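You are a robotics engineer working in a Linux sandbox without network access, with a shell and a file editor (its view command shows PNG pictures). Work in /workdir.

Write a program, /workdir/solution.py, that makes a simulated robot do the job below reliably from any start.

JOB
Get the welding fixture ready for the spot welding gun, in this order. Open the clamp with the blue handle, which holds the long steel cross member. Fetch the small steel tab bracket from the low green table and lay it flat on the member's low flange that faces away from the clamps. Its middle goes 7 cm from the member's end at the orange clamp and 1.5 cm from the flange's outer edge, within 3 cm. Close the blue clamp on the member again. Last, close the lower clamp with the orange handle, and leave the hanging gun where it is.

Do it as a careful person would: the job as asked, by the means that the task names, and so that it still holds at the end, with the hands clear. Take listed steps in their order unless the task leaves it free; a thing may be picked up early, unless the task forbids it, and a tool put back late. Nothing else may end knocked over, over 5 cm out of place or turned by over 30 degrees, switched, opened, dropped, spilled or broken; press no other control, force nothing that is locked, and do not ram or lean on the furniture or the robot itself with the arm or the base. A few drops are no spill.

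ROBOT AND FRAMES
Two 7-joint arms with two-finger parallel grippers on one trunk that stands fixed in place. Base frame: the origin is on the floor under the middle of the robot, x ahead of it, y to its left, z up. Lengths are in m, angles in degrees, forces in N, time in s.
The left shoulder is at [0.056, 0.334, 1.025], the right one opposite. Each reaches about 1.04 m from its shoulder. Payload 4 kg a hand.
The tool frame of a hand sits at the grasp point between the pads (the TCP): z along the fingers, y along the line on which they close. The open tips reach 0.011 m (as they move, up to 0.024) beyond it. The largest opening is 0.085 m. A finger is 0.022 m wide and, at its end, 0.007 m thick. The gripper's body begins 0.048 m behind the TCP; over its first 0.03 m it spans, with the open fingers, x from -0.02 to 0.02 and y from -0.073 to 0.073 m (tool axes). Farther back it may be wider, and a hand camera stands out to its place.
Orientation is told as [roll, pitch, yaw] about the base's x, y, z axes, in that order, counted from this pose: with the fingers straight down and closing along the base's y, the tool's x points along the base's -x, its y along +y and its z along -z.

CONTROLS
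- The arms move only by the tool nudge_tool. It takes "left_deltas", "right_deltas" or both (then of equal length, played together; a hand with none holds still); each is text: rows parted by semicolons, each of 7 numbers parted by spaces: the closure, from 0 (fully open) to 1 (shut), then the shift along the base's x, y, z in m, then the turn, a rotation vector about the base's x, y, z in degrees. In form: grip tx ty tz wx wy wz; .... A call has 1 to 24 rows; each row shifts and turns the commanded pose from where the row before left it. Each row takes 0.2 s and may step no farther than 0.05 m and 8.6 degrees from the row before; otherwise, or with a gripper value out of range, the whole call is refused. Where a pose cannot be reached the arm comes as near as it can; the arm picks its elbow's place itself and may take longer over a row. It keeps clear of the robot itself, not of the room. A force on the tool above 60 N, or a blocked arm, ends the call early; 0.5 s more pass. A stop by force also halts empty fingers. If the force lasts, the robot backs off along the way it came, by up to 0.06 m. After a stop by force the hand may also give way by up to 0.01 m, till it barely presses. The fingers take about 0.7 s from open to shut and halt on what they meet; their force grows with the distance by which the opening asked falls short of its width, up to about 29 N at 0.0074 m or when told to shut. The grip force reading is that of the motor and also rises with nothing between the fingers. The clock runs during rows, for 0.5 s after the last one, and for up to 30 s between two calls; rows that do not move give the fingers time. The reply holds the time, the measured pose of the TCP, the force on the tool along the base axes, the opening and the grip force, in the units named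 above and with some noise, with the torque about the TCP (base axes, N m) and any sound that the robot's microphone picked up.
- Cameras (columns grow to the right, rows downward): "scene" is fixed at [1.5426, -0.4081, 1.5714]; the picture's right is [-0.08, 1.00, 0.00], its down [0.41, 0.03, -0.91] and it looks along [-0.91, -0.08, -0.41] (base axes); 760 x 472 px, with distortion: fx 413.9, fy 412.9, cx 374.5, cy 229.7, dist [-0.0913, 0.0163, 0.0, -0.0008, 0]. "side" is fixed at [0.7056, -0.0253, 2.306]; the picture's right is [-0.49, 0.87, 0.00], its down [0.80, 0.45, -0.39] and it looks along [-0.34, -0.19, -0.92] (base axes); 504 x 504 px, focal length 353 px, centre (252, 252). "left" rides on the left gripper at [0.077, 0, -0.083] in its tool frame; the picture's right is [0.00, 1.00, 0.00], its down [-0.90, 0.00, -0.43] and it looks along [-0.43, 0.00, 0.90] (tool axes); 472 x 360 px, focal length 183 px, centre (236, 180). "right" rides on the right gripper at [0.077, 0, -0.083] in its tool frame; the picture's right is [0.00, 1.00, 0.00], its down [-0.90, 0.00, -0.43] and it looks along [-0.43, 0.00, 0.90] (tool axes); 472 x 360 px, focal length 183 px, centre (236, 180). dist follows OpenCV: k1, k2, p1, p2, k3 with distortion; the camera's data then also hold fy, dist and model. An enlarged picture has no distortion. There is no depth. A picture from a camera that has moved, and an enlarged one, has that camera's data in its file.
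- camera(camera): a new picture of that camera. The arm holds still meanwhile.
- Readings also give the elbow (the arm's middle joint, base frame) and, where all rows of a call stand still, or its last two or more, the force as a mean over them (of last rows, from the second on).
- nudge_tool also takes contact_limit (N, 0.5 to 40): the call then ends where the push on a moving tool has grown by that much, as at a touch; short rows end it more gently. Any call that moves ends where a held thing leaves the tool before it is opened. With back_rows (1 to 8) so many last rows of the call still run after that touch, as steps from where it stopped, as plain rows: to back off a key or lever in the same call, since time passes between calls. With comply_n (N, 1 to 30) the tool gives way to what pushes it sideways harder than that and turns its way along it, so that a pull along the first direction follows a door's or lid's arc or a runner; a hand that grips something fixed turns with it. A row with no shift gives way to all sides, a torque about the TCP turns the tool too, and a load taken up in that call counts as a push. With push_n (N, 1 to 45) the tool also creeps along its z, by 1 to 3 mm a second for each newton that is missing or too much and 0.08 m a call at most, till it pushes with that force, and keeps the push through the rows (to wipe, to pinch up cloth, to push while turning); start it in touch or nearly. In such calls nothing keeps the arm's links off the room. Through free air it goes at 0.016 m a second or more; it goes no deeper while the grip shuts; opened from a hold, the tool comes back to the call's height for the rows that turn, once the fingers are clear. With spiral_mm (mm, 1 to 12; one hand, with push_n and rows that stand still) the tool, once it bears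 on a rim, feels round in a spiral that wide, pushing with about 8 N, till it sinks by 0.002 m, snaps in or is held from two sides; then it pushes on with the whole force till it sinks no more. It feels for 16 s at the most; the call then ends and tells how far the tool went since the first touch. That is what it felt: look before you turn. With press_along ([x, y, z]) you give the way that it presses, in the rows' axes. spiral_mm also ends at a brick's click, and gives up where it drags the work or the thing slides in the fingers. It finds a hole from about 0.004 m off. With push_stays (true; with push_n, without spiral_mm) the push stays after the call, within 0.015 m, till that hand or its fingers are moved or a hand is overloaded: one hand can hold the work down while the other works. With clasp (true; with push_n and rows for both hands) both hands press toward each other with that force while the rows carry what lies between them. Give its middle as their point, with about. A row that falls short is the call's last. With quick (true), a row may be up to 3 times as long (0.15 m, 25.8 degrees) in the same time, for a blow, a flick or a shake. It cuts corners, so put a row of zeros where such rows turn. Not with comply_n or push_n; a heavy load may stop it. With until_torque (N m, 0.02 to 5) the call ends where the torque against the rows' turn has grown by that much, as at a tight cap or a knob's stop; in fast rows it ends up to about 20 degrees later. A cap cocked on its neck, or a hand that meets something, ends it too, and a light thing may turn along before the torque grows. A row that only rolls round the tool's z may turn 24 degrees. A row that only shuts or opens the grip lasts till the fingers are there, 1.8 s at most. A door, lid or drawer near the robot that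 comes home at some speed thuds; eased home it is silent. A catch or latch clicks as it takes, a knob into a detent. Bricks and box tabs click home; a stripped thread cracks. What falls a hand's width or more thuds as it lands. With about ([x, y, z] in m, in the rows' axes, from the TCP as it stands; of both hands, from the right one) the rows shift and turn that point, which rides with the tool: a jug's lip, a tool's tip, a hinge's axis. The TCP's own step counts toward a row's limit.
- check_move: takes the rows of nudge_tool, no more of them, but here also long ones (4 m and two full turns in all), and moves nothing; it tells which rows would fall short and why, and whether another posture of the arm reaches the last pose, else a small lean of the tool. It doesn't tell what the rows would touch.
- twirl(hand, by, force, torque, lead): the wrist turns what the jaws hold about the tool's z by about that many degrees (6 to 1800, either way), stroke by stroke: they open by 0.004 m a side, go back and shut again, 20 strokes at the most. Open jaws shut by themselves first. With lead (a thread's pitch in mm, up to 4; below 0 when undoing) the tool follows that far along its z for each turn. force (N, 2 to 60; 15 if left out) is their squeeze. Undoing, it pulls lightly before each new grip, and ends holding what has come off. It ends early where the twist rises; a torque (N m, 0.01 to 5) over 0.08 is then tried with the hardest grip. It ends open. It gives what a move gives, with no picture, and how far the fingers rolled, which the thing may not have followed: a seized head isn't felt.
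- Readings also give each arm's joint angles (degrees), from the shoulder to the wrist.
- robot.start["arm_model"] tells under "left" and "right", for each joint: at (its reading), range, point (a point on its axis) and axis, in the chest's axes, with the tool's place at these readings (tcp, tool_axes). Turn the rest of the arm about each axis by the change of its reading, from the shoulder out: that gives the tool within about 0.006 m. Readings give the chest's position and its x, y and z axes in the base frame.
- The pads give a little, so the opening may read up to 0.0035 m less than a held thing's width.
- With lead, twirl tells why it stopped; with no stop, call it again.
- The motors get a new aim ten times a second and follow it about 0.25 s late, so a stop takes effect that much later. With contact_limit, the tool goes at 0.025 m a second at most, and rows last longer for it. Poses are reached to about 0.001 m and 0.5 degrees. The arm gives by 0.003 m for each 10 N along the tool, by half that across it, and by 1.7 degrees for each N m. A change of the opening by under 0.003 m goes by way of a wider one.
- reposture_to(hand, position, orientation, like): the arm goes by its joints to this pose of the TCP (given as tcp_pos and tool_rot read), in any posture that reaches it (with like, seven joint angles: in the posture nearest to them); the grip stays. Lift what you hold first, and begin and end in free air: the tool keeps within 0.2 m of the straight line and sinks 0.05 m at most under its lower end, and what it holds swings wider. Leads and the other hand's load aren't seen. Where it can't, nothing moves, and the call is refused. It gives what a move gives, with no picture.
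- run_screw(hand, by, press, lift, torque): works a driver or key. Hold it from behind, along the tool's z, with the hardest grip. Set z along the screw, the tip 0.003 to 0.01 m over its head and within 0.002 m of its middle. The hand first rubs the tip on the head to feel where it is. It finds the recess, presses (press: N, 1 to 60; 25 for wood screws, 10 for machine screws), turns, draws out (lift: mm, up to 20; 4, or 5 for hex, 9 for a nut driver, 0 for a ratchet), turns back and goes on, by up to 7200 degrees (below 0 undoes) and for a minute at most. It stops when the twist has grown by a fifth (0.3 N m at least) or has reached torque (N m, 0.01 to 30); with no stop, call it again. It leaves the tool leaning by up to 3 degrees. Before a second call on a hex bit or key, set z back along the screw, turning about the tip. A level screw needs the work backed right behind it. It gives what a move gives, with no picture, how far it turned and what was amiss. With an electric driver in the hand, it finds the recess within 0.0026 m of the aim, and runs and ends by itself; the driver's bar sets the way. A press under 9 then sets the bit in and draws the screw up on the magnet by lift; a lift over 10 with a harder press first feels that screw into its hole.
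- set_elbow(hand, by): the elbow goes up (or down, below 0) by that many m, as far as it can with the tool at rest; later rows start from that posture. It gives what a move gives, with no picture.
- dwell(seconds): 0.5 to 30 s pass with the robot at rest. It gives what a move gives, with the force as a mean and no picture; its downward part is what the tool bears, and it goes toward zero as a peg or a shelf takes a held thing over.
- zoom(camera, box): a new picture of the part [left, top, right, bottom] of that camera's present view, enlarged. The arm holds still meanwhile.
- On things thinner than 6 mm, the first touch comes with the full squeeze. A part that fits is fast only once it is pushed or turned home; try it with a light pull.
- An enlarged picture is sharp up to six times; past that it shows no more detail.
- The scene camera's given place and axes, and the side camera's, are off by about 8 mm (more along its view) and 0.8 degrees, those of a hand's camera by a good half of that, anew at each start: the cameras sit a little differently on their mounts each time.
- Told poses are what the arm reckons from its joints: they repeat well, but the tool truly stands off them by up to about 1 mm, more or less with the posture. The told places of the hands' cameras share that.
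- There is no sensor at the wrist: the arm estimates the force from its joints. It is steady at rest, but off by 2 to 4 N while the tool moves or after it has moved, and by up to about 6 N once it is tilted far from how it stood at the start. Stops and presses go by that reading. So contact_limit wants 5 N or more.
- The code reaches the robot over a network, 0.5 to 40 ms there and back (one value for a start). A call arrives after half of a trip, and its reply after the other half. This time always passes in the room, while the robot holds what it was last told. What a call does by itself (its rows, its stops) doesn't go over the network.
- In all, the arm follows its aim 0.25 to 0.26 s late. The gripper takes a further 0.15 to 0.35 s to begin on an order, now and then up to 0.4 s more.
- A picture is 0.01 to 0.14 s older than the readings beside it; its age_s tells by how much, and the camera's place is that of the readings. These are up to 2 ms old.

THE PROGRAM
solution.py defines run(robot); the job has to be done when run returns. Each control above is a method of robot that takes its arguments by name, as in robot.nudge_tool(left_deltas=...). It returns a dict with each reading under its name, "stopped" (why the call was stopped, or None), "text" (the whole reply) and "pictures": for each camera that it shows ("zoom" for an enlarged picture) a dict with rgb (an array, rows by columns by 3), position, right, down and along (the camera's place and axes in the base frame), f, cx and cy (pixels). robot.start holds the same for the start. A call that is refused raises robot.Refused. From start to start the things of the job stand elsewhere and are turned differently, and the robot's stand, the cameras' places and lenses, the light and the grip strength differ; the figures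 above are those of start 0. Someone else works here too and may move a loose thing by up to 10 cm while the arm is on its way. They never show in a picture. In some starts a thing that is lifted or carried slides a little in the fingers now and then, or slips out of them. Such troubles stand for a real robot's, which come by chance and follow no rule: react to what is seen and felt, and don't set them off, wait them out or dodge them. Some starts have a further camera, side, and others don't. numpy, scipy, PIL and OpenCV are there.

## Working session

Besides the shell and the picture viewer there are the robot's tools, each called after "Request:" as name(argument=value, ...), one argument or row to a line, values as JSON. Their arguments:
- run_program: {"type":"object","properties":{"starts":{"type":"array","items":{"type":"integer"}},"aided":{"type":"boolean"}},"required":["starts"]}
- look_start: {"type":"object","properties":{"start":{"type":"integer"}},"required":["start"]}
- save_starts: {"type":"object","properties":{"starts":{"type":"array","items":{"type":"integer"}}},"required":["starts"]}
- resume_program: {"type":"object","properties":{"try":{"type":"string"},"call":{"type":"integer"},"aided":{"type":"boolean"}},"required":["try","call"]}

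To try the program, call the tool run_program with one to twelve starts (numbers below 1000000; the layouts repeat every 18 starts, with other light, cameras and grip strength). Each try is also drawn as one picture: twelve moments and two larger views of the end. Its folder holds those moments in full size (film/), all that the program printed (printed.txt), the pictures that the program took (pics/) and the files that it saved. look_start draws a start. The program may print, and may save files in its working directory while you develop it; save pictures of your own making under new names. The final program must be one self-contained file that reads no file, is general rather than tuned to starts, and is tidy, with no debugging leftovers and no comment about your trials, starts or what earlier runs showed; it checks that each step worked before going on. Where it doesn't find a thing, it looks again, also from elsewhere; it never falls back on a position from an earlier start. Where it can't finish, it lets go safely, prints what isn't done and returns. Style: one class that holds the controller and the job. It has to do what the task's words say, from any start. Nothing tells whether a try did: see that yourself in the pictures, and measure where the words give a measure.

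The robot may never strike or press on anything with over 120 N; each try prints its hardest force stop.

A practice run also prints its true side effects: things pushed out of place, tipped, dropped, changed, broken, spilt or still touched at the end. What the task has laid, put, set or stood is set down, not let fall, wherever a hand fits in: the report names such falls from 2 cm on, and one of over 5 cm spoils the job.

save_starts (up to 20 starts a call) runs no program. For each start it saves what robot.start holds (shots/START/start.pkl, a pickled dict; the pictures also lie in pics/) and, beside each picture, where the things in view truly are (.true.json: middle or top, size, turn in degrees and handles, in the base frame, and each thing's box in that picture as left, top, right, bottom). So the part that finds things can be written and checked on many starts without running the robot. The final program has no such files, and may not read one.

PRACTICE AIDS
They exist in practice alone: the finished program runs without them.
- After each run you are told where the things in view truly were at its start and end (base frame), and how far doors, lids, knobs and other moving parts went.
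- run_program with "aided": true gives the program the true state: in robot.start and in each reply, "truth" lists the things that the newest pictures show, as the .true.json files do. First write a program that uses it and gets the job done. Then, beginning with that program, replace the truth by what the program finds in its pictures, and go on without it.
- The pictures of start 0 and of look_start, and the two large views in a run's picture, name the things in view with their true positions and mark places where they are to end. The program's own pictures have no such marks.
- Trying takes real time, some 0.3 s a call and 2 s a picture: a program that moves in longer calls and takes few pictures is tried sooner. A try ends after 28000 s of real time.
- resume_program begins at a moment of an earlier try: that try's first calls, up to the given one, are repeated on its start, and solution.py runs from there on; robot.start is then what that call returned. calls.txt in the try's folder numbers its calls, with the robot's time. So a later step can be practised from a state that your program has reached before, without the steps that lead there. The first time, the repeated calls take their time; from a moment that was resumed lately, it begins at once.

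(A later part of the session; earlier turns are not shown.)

View /tmp/a.png

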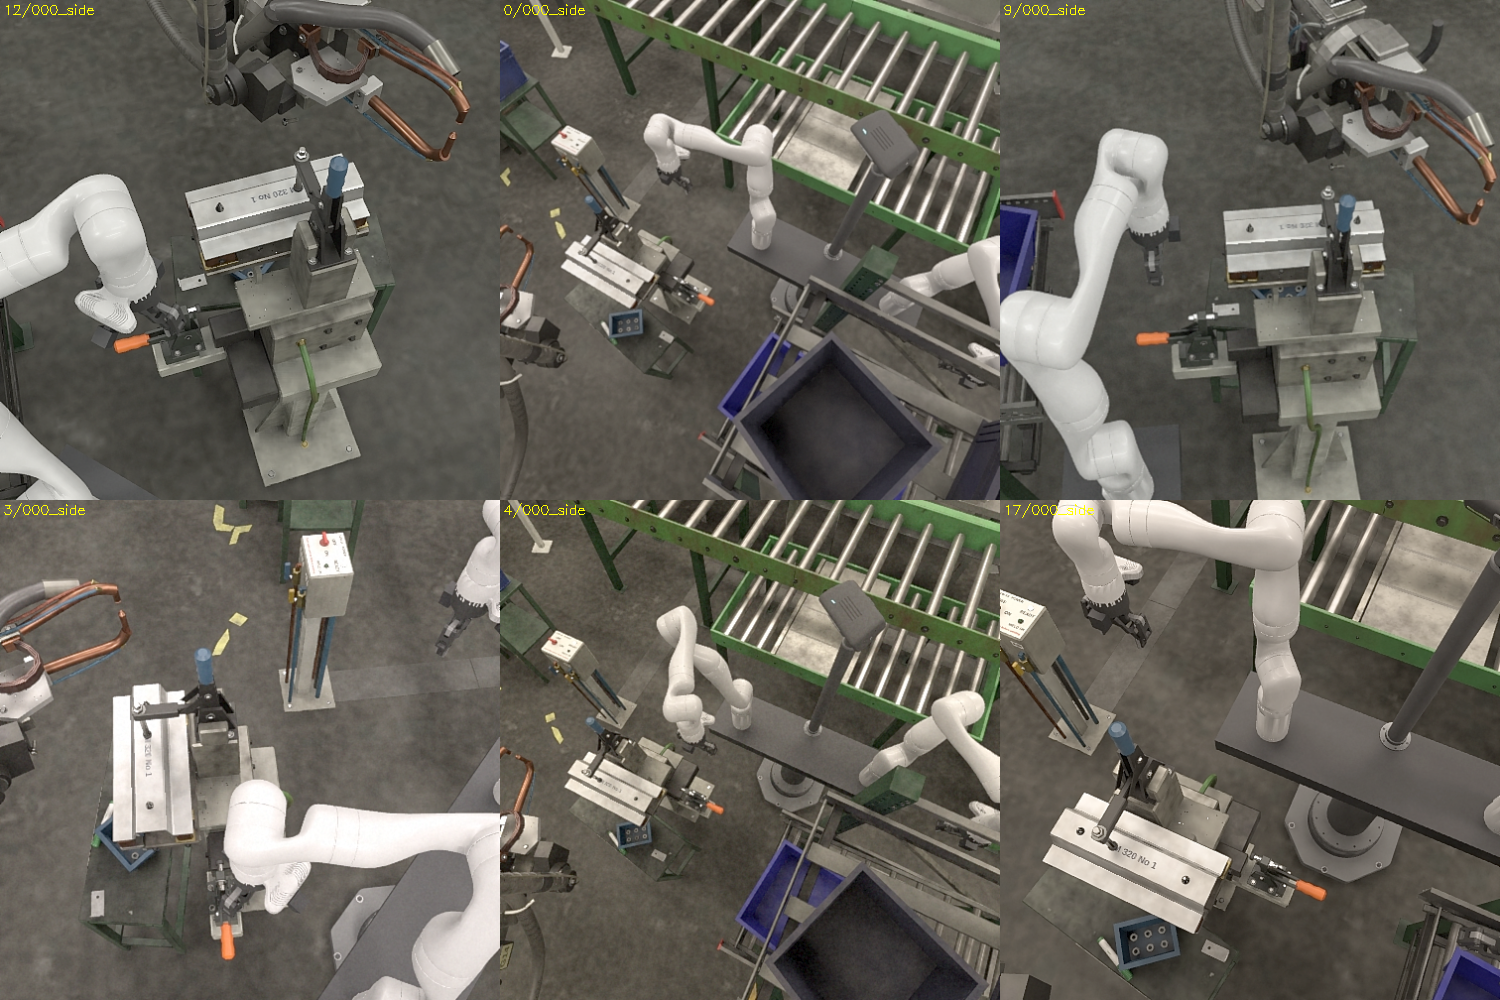

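```bash
cd /workdir/dev && cat p1_head.py && cat p2_motion.py
```

```text
"""Gets the welding fixture ready: blue clamp open, bracket on the flange, both clamps shut.

Poses are 4 x 4 matrices and angles are in degrees, joint angles in radians. The fixture's
frame has its origin on the floor under the blue clamp's pivot, x from that clamp toward the
cross member and y along the member toward the orange clamp. Only the dimensions of the
equipment are known beforehand; where it stands is measured in the pictures.
"""
import itertools
from typing import NamedTuple

import cv2
import numpy as np
from scipy import ndimage, optimize
from scipy.spatial.transform import Rotation


def shift(x=0.0, y=0.0, z=0.0):
    pose = np.eye(4)
    pose[:3, 3] = x, y, z
    return pose


def turn(axes, angles):
    pose = np.eye(4)
    pose[:3, :3] = Rotation.from_euler(axes, angles, degrees=True).as_matrix()
    return pose


def offset(step):
    """The pose made of a shift and a rotation vector."""
    pose = shift(*step[:3])
    pose[:3, :3] = Rotation.from_rotvec(step[3:], degrees=True).as_matrix()
    return pose


def step_between(a, b):
    """The shift and the rotation vector, in base axes, that lead from pose a to pose b."""
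    spin = Rotation.from_matrix(b[..., :3, :3] @ np.swapaxes(a[..., :3, :3], -1, -2))
    return np.concatenate([b[..., :3, 3] - a[..., :3, 3], spin.as_rotvec(degrees=True)], -1)


def heading(pose):
    return np.degrees(np.arctan2(pose[1, 0], pose[0, 0]))


def apply(pose, points):
    return np.asarray(points) @ pose[:3, :3].T + pose[:3, 3]


def outline(corners, spacing):
    """Points along a polyline, away from its corners, each followed by the line's direction."""
    rows = []
    for a, b in zip(np.array(corners), np.array(corners[1:])):
        count = max(1, round(np.linalg.norm(b - a) / spacing))
        rows += [np.r_[a + (b - a) * (k + 1) / (count + 1), (b - a) / np.linalg.norm(b - a)] for k in range(count)]
    return np.array(rows)


inv, norm = np.linalg.inv, np.linalg.norm
DOWN = turn("y", 180)

# A clamp's handle points along its hinge's z when shut and opens by a turn about the hinge's y.
CLAMPS = {
    "blue": {"hinge": shift(0, 0, 1.19) @ turn("z", 180), "sleeve": (0.091, 0.166),
             "hold": 0.148, "push": 40, "arm": 0.13, "spindle": 0.085,
             "grasps": ((-90, -70, 70), (35, 48, 62, 75, 88), (35, 48, 62, 75, 88))},
    "orange": {"hinge": shift(0.013, 0.265, 0.876) @ turn("z", 90), "sleeve": (0.078, 0.143),
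               "hold": 0.120, "push": 12, "arm": 0.085, "spindle": 0.03,
               "grasps": ((0, -30, 30), (-20, 0, 20, 45, 60, 72, 85), (-60, -45, -30, -15, 5))},
}
SHUT, OPEN = 0.0, 88.0
SLEEVE_RADIUS = 0.013

# The bracket's frame is under the middle of its plate, with x toward the upright tab.
LENGTH, WIDTH, HEIGHT, SHEET = 0.070, 0.032, 0.022, 0.003
TAB = shift(LENGTH / 2 - SHEET / 2)
HOLE = np.array([(-0.02 + 0.004 * np.cos(a), 0.004 * np.sin(a), 0, -np.sin(a), np.cos(a), 0)
                 for a in np.arange(12) * np.pi / 6])
TABLE_TOP, FLANGE_TOP = 0.58, 1.068
MEMBER_END, FLANGE_EDGE = 0.20, 0.205
GOAL = np.array([FLANGE_EDGE - 0.015, MEMBER_END - 0.07, FLANGE_TOP])
HOIST = (0.36, 0.28, 1.16)
HOVER = 0.03
OPEN_SPOT = (0.29, 0.235, TABLE_TOP)

# Edges of the member, with the bright steel on their left as seen from above.
MEMBER = np.vstack([
    outline([(0.168, -0.12, 1.068), (0.205, -0.12, 1.068)], 0.008),
    outline([(0.205, -0.12, 1.068), (0.205, 0.20, 1.068)], 0.016),
    outline([(0.205, 0.20, 1.068), (0.168, 0.20, 1.068)], 0.008),
    outline([(0.092, 0.20, 1.068), (0.055, 0.20, 1.068)], 0.008),
    outline([(0.055, 0.20, 1.068), (0.055, -0.12, 1.068)], 0.016),
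    outline([(0.157, 0.20, 1.102), (0.103, 0.20, 1.102)], 0.008),
    outline([(0.103, -0.12, 1.102), (0.157, -0.12, 1.102)], 0.008)])
CROWN = np.vstack([outline([(0.159, -0.12, 1.102), (0.159, 0.20, 1.102)], 0.016),
                   outline([(0.101, 0.20, 1.102), (0.101, -0.12, 1.102)], 0.016)])

TABLE_GRID = np.stack(np.broadcast_arrays(*np.mgrid[0.08:0.52:0.002, -0.3:0.38:0.002], TABLE_TOP), -1)

# How far edges are sought in the last rounds of a fit, and how freely the bracket's pose may give.
FINE = (0.008, 0.004, 0.003)
RESTING = np.array([0.01, 0.01, 0.0005, 0.3, 0.3, 10])
GRIPPED = np.array([0.0005, 0.005, 0.004, 6, 2, 2])

# Boxes to keep out of, as x, y and z ranges: the cell in the fixture's frame, the trunk in the base's.
CELL = np.array([
    (0.04, 0.215, -0.13, 0.21, 0.99, 1.068),     # flanges and their rests
    (0.10, 0.16, -0.12, 0.20, 1.06, 1.103),      # crown of the member
    (0.122, 0.138, -0.08, 0.16, 1.10, 1.123),    # locating pins
    (-0.15, 0.12, -0.09, 0.17, 0.72, 1.01),      # body of the fixture
    (-0.10, 0.06, -0.04, 0.10, 0.0, 0.72),       # its post
    (-0.045, 0.045, -0.04, 0.055, 1.0, 1.21),    # foot of the blue clamp
    (-0.11, 0.06, 0.14, 0.235, 0.74, 0.86),      # block under the orange clamp
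    (-0.025, 0.055, 0.20, 0.35, 0.72, 0.76),     # shelf of the orange clamp
    (-0.02, 0.045, 0.235, 0.325, 0.75, 0.90),    # foot of the orange clamp
    (0.14, 0.44, -0.28, 0.31, 0.0, TABLE_TOP),   # green table
    (-0.16, 0.52, 0.61, 2.6, 0.0, 0.88),         # rack: lower shelves
    (0.0, 0.42, 0.61, 1.3, 0.8, 1.08),           # rack: tote
    (-0.14, 0.50, 0.67, 2.6, 1.22, 1.45),        # rack: upper shelf
    (0.03, 0.45, 0.70, 2.6, 1.3, 1.75),          # rack: crates
    (-0.18, -0.09, 0.79, 0.89, 0.0, 1.57),       # rack: post
    (0.40, 0.56, -0.10, 0.11, 0.93, 2.2),        # gun: cable
    (0.36, 1.3, -0.45, 0.0, 0.8, 1.3),           # gun: body
    (0.14, 0.45, -0.48, -0.21, 0.95, 1.25),      # gun: electrodes
    (0.6, 1.0, -0.1, 0.15, 0.0, 1.3),            # gun: hoses
    (-0.47, -0.30, -0.82, -0.63, 0.0, 0.85),     # switch post
])
TRUNK = np.array([
    (-0.08, 0.17, -0.45, 0.45, 0.68, 0.745),     # shoulder plate
    (-0.11, 0.11, -0.11, 0.11, 0.0, 0.70),       # pedestal
    (-0.09, -0.01, -0.04, 0.04, 0.74, 1.55),     # mast
    (-0.12, 0.06, -0.11, 0.11, 1.48, 1.63),      # head
])

# Balls (x, y, z, radius) that cover the wrist, the hand's body and its cameras, in the tool frame.
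HAND = np.array(
    [(0, 0, z, 0.041) for z in (-0.27, -0.235, -0.2, -0.165, -0.135, -0.11)]
    + [(0.056, y, -0.143, 0.02) for y in (-0.032, 0, 0.032)]
    + [(0, y, -0.072, 0.022) for y in (-0.05, -0.018, 0.018, 0.05)]
    + [(0.082, 0, -0.092, 0.021), (-0.042, 0, -0.088, 0.025)])
HANDS = ("left", "right")
EYE = shift(0.077, 0, -0.083) @ turn("y", -25.5) @ turn("z", 90)
STROKE = 0.085
FINGERTIP = 0.024


class Grasp(NamedTuple):
    """A way to pinch the bracket's tab: by its faces, or across its width.

    The hand leans about the line on which the fingers close. It may also rock and twist against
    that line: the shutting fingers then turn the bracket till it is held as if both were zero.
    """
    across: bool
    lean: float
    flip: float
    rock: float = 0
    twist: float = 0

    def pose(self):
        """The tool's pose in the bracket's frame."""
        height = (0.002 if self.across else 0.005) + 0.011 * abs(np.sin(np.radians(self.lean))) + abs(self.rock) / 12000
        return (TAB @ shift(-0.005 * self.across) @ turn("ZY", [self.twist + 90 * self.across, self.rock])
                @ shift(z=height) @ turn("XZ", [self.lean, 90 + self.flip]) @ DOWN @ shift(z=-FINGERTIP))

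    def held(self):
        return self._replace(rock=0, twist=0).pose()

    def width(self):
        return WIDTH if self.across else SHEET

    def opening(self):
        return 0.06 if self.across else 0.022


class Unfinished(Exception):
    """A step of the job could not be done."""


class FixtureJob:
    """Controls the arm that stands nearest to the fixture and does the job with it."""

    def __init__(self, robot):
        self.robot = robot
        self.state = robot.start
        self.random = np.random.default_rng(1)
        self.hand = None
        self.fixture = None
        self.doubt = 0.0
        self.opening = STROKE
        self.load = None
        self.source = None
        self.angles = {"blue": SHUT, "orange": OPEN}
        self.clutter = np.zeros((0, 4))
        self.views = []
        self.mounts = {}

    # ---- The arm's model ----

    def chain(self, joints, hand=None):
        """For each row of joint angles: a point and the axis of every joint, and the tool's pose."""
        model = self.robot.start["arm_model"][hand or self.hand]
        count = len(joints)
        spin = np.tile(np.transpose(self.robot.start["chest axes"]), (count, 1, 1))
        place = np.tile(self.robot.start["chest position"], (count, 1))
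        points, axes = np.empty((2, count, 7, 3))
        for j, change in enumerate((joints - np.radians(model["at"])).T):
            point, axis = np.array(model["point"][j]), model["axis"][j] / norm(model["axis"][j])
            points[:, j], axes[:, j] = spin @ point + place, spin @ axis
            spin = spin @ Rotation.from_rotvec(np.outer(change, axis)).as_matrix()
            place = points[:, j] - spin @ point
        tool = np.tile(np.eye(4), (count, 1, 1))
        tool[:, :3, :3] = spin @ np.transpose(model["tool_axes"])
        tool[:, :3, 3] = spin @ model["tcp"] + place
        return points, axes, tool

    def limits(self):
        return np.radians(self.robot.start["arm_model"][self.hand]["range"]).T

    def solve(self, joints, targets, rounds):
        """Moves each posture to its target by the least joint motion; also tells which arrive."""
        for _ in range(rounds):
            points, axes, tool = self.chain(joints)
            error = step_between(tool, targets)
            error[:, 3:] = np.radians(error[:, 3:]) * 0.3
            jacobian = np.concatenate([np.cross(axes, tool[:, None, :3, 3] - points), axes * 0.3], 2)
            square = jacobian.transpose(0, 2, 1) @ jacobian + 1e-4 * np.eye(6)
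            change = (jacobian @ np.linalg.solve(square, error[..., None]))[..., 0]
            joints = joints + change / np.maximum(1, abs(change).max(1, keepdims=True) / 0.5)
        return joints, norm(error, axis=1) < 0.002

    def balls(self, joints, hand=None):
        """Centres and radii of balls that cover the arm, the hand, the fingers and their load."""
        points, axes, tool = self.chain(joints, hand)
        shoulder, elbow, wrist = points[:, 1], points[:, 3], points[:, 5]
        arm = [(shoulder - [0, 0, drop], 0.055) for drop in (0.24, 0.16, 0.08, 0.0)]
        arm += [(shoulder + (elbow - shoulder) * part, 0.052) for part in np.linspace(0.15, 0.85, 6)]
        arm += [(elbow + axes[:, 3] * side, 0.052) for side in (-0.025, 0.025)]
        arm += [(elbow + (wrist - elbow) * part, 0.056 - 0.015 * part) for part in np.linspace(0.15, 0.85, 6)]
        arm += [(wrist + axes[:, 5] * side, 0.041) for side in (-0.022, 0.022)]
        half = self.opening / 2
        finger = [(0.03 + half / 2, -0.045, 0.022), (0.012 + half, -0.026, 0.019),
                  (0.005 + half, -0.004, 0.013), (0.003 + half, 0.013, 0.012)]
        own = np.vstack([HAND, [(0, side * y, z, r) for y, z, r in finger for side in (-1, 1)]])
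        if self.load is not None and hand is None:
            plate = apply(self.load, [(x, 0, 0.004) for x in (-0.024, 0, 0.024)])
            own = np.vstack([own, np.c_[plate, np.full(3, 0.02)]])
        carried = own[:, :3] @ tool[:, :3, :3].transpose(0, 2, 1) + tool[:, None, :3, 3]
        centres = np.concatenate([np.stack([centre for centre, _ in arm], 1), carried], 1)
        return centres, np.r_[[radius for _, radius in arm], own[:, 3]]

    def round_obstacles(self, working):
        """Balls that cover the idle arm, the table's clutter and the clamps not being worked."""
        idle = "left" if self.hand == "right" else "right"
        centres, radii = self.balls(np.radians([self.state[idle + "_joint angles"]]), idle)
        found = [np.c_[centres[0], radii + 0.02][::2], self.clutter]
        for name, clamp in CLAMPS.items():
            if name != working:
                parts = [(0, 0, z) for z in np.linspace(0.03, clamp["sleeve"][1] - 0.01, 6)]
                parts += [(-x, 0, 0.01) for x in np.linspace(0.04, clamp["arm"], 4)]
                parts += [(-clamp["arm"], 0, -z) for z in np.linspace(0.02, clamp["spindle"], 3)]
                parts = apply(self.handle_frame(name, self.angles[name]), parts)
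                found.append(np.c_[parts, np.full(len(parts), 0.018 + self.doubt)])
        return np.vstack(found)

    def clearance(self, joints, obstacles, fingers=True):
        """For each posture, the arm's least distance from the cell and from the robot itself."""
        def from_boxes(centres, radii, boxes):
            square = 0.0
            for k in range(3):
                values = centres[..., k, None]
                square = square + np.maximum(np.maximum(boxes[:, 2 * k] - values, values - boxes[:, 2 * k + 1]), 0) ** 2
            return (np.sqrt(square.min(2)) - radii).min(1)

        def from_balls(centres, radii, others, sizes):
            square = ((centres ** 2).sum(-1)[..., None] + (others ** 2).sum(-1)[..., None, :]
                      - 2 * centres @ np.swapaxes(others, -1, -2))
            return ((np.sqrt(abs(square)) - sizes).min(2) - radii).min(1)

        centres, radii = self.balls(joints)
        if not fingers:
            # At work the fingers are meant to touch, and the knuckles need no room to spare.
            knuckles = 20 + len(HAND)
            centres = centres[:, :knuckles + 4]
            radii = np.r_[radii[:knuckles], radii[knuckles:knuckles + 4] - 0.025]
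        moving, sizes = centres[:, 5:], radii[5:]
        return np.min([from_boxes(apply(inv(self.fixture), moving), sizes + self.doubt, CELL),
                       from_boxes(moving, sizes + 0.015, TRUNK),
                       from_balls(moving, sizes, obstacles[:, :3], obstacles[:, 3]),
                       from_balls(centres[:, 18:], radii[18:] + 0.02, centres[:, :10], radii[:10])], 0)

    # ---- Planning ----

    def plan(self, paths, costs=0.0, working=None, room=0.045, least=0.01):
        """Picks the tool path, and the posture to begin it in, that keeps the whole arm clearest."""
        paths = np.array(paths)
        low, high = self.limits()
        which = np.repeat(np.arange(len(paths)), max(8, 1500 // len(paths)))
        seeds = self.random.uniform(low, high, (len(which), 7))
        seeds[::2] = self.joints() + self.random.normal(0, 0.5, seeds[::2].shape)
        first, good = self.solve(seeds, paths[which, 0], 25)
        joints = first = (first + np.pi) % (2 * np.pi) - np.pi
        obstacles = self.round_obstacles(working)
        gap, slack = np.full(len(which), room), np.full(len(which), 0.35)
        for k in range(paths.shape[1]):
            before = joints
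            joints, good = self.solve(joints, paths[which, k], 3)
            slack = np.minimum(slack, np.minimum(joints - low - [0, 0, 0, 0.25, 0, 0, 0], high - joints).min(1))
            good &= (slack > 0.06) & (abs(joints - before).max(1) < 0.5)
            if good.any():
                gap[good] = np.minimum(gap[good], self.clearance(joints[good], obstacles, fingers=not working))
            good &= gap > least
            if not good.any():
                return None
            which, first, joints, gap, slack = (a[good] for a in (which, first, joints, gap, slack))
        wrist_flips = first[:, 5] * self.joints()[5] < 0
        score = (100 * gap + 3 * slack - 0.2 * norm(first - self.joints(), axis=1) - 0.6 * wrist_flips
                 - np.broadcast_to(costs, len(paths))[which])
        best = score.argmax()
        self.note("plan", len(which), "gap", gap[best].round(3), "slack", slack[best].round(2), np.degrees(first[best]).round())
        return which[best], first[best]

    def route(self, goal):
        """Postures that lead to the goal in straight, clear joint moves (two growing trees)."""
        start = self.joints()
        low, high = self.limits()
        obstacles = self.round_obstacles(None)
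        ends = np.array([start, goal])
        at_ends = self.clearance(ends, obstacles) - 0.004

        def advance(a, b, room):
            steps = np.linspace(a, b, int(abs(b - a).max() / 0.035) + 2)
            needed = np.minimum(room, (at_ends + 0.06 * norm(steps[:, None] - ends, axis=2)).min(1))
            blocked = np.flatnonzero(self.clearance(steps, obstacles) < needed)
            return (steps[max(blocked[0] - 3, 0)], False) if len(blocked) else (b, True)

        def grow(tree, target, room):
            branch = min(tree, key=lambda nodes: norm(nodes[-1] - target))
            reached, arrived = advance(branch[-1], target, room)
            tree.append(branch + [reached])
            return arrived

        def search(room):
            trees = [[start]], [[goal]]
            for k in range(200):
                sample = np.clip(self.random.normal(ends.mean(0), 0.4 + abs(goal - start) / 2), low + 0.1, high - 0.1)
                grow(trees[k % 2], sample, room)
                if grow(trees[1 - k % 2], trees[k % 2][-1][-1], room):
                    return shorten(trees[0][-1] + trees[1][-1][-2::-1], room)
            return None

        def shorten(nodes, room):
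            for _ in range(4):
                dense = [q for a, b in zip(nodes, nodes[1:]) for q in np.linspace(a, b, 4)[:-1]] + nodes[-1:]
                nodes, at = [dense[0]], 0
                while at < len(dense) - 1:
                    at = next((k for k in range(len(dense) - 1, at + 1, -1)
                               if advance(dense[at], dense[k], room)[1]), at + 1)
                    nodes.append(dense[at])
                nodes.reverse()
            return nodes

        for room in (0.05, 0.035, 0.02):
            if advance(start, goal, room)[1]:
                return [start, goal]
            found = [nodes for nodes in (search(room) for _ in range(3)) if nodes]
            if found:
                return min(found, key=lambda nodes: norm(np.diff(nodes, axis=0), axis=1).sum())
        raise Unfinished("the arm finds no clear way")

    # ---- Moving ----

    def read(self, name):
        return np.array(self.state[f"{self.hand}_{name}"])

    def joints(self):
        return np.radians(self.read("joint angles"))

    def tool(self):
        return shift(*self.read("tcp_pos")) @ turn("xyz", self.read("tool_rot")) @ DOWN

    def hop(self, goal):
        """Moves by the joints toward a posture, as far as one call will go; the share of the way done."""
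        start = self.joints()
        for share in np.arange(10, 0, -1) / 10:
            way = np.linspace(start, start + share * (goal - start), 12)
            poses = self.chain(way)[2]
            places = poses[:, :3, 3]
            bulge = norm(places - np.linspace(places[0], places[-1], 12), axis=1).max()
            dip = places[[0, -1], 2].min() - places[:, 2].min()
            straight_wrist = share < 1 and abs(way[-1, 5]) < 0.3
            if bulge > 0.15 or dip > 0.035 or straight_wrist:
                continue
            angles = Rotation.from_matrix((poses[-1] @ DOWN)[:3, :3]).as_euler("xyz", degrees=True)
            try:
                self.state = self.robot.reposture_to(hand=self.hand, position=places[-1].tolist(),
                                                     orientation=angles.tolist(), like=np.degrees(way[-1]).tolist())
            except self.robot.Refused:
                self.note("HOP", self.hand, np.degrees(way[[0, -1]]).round(1).tolist())
                continue
            self.note("HOP", self.hand, np.degrees([*way[[0, -1]], self.joints()]).round(1).tolist())
            self.note(" rep", self.state["t"], share, np.degrees(self.joints() - way[-1]).round(), self.state["stopped"])
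            return 0 if self.state["stopped"] else share
        return 0

    def travel(self, goal):
        """Takes the arm through free air into a posture; tells whether it got there."""
        for node in self.route(goal)[1:]:
            share = next((share for share in map(self.hop, [node] * 12) if share in (0, 1)), 0)
            if share == 0:
                self.note("MARK travel failed")
                return False
        points = self.chain(np.array([self.joints(), goal]))[0]
        self.note("travel off", norm(points[0] - points[1], axis=1).max().round(3))
        return norm(points[0] - points[1], axis=1).max() < 0.03

    def follow(self, poses, start=None, pace=0.02, **options):
        """Leads the tool through poses at pace metres a row; tells whether nothing stopped it."""
        last = self.tool() if start is None else start
        rows = []
        for pose in poses:
            step = step_between(last, pose)
            count = int(max(norm(step[:3]) / pace, norm(step[3:]) / 6)) + 1
            rows += [" ".join(f"{value:.5f}" for value in (1 - self.opening / STROKE, *step / count))] * count
            last = pose
        for k in range(0, len(rows), 24):
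            self.state = self.robot.nudge_tool(**{self.hand + "_deltas": "; ".join(rows[k:k + 24])}, **options)
            self.note(" nudge", self.state["t"], apply(inv(self.fixture), self.read("tcp_pos")).round(4), "F", self.read("force"), "w", self.read("grip_width"), self.read("grasp_force"), "gap", self.clearance(self.joints()[None], self.round_obstacles(None)[:20], False).round(3), [l for l in self.state["text"].split("\n") if not l.startswith(("left", "right", "chest", "t:"))])
            if self.state["stopped"]:
                return False
        return True

    def grip(self, opening):
        """Sets the fingers and returns the opening at which they come to rest."""
        self.opening = opening
        self.follow([self.tool()] * 4)
        return float(self.read("grip_width"))

    def handle_frame(self, name, angle):
        return self.fixture @ CLAMPS[name]["hinge"] @ turn("y", angle)
```

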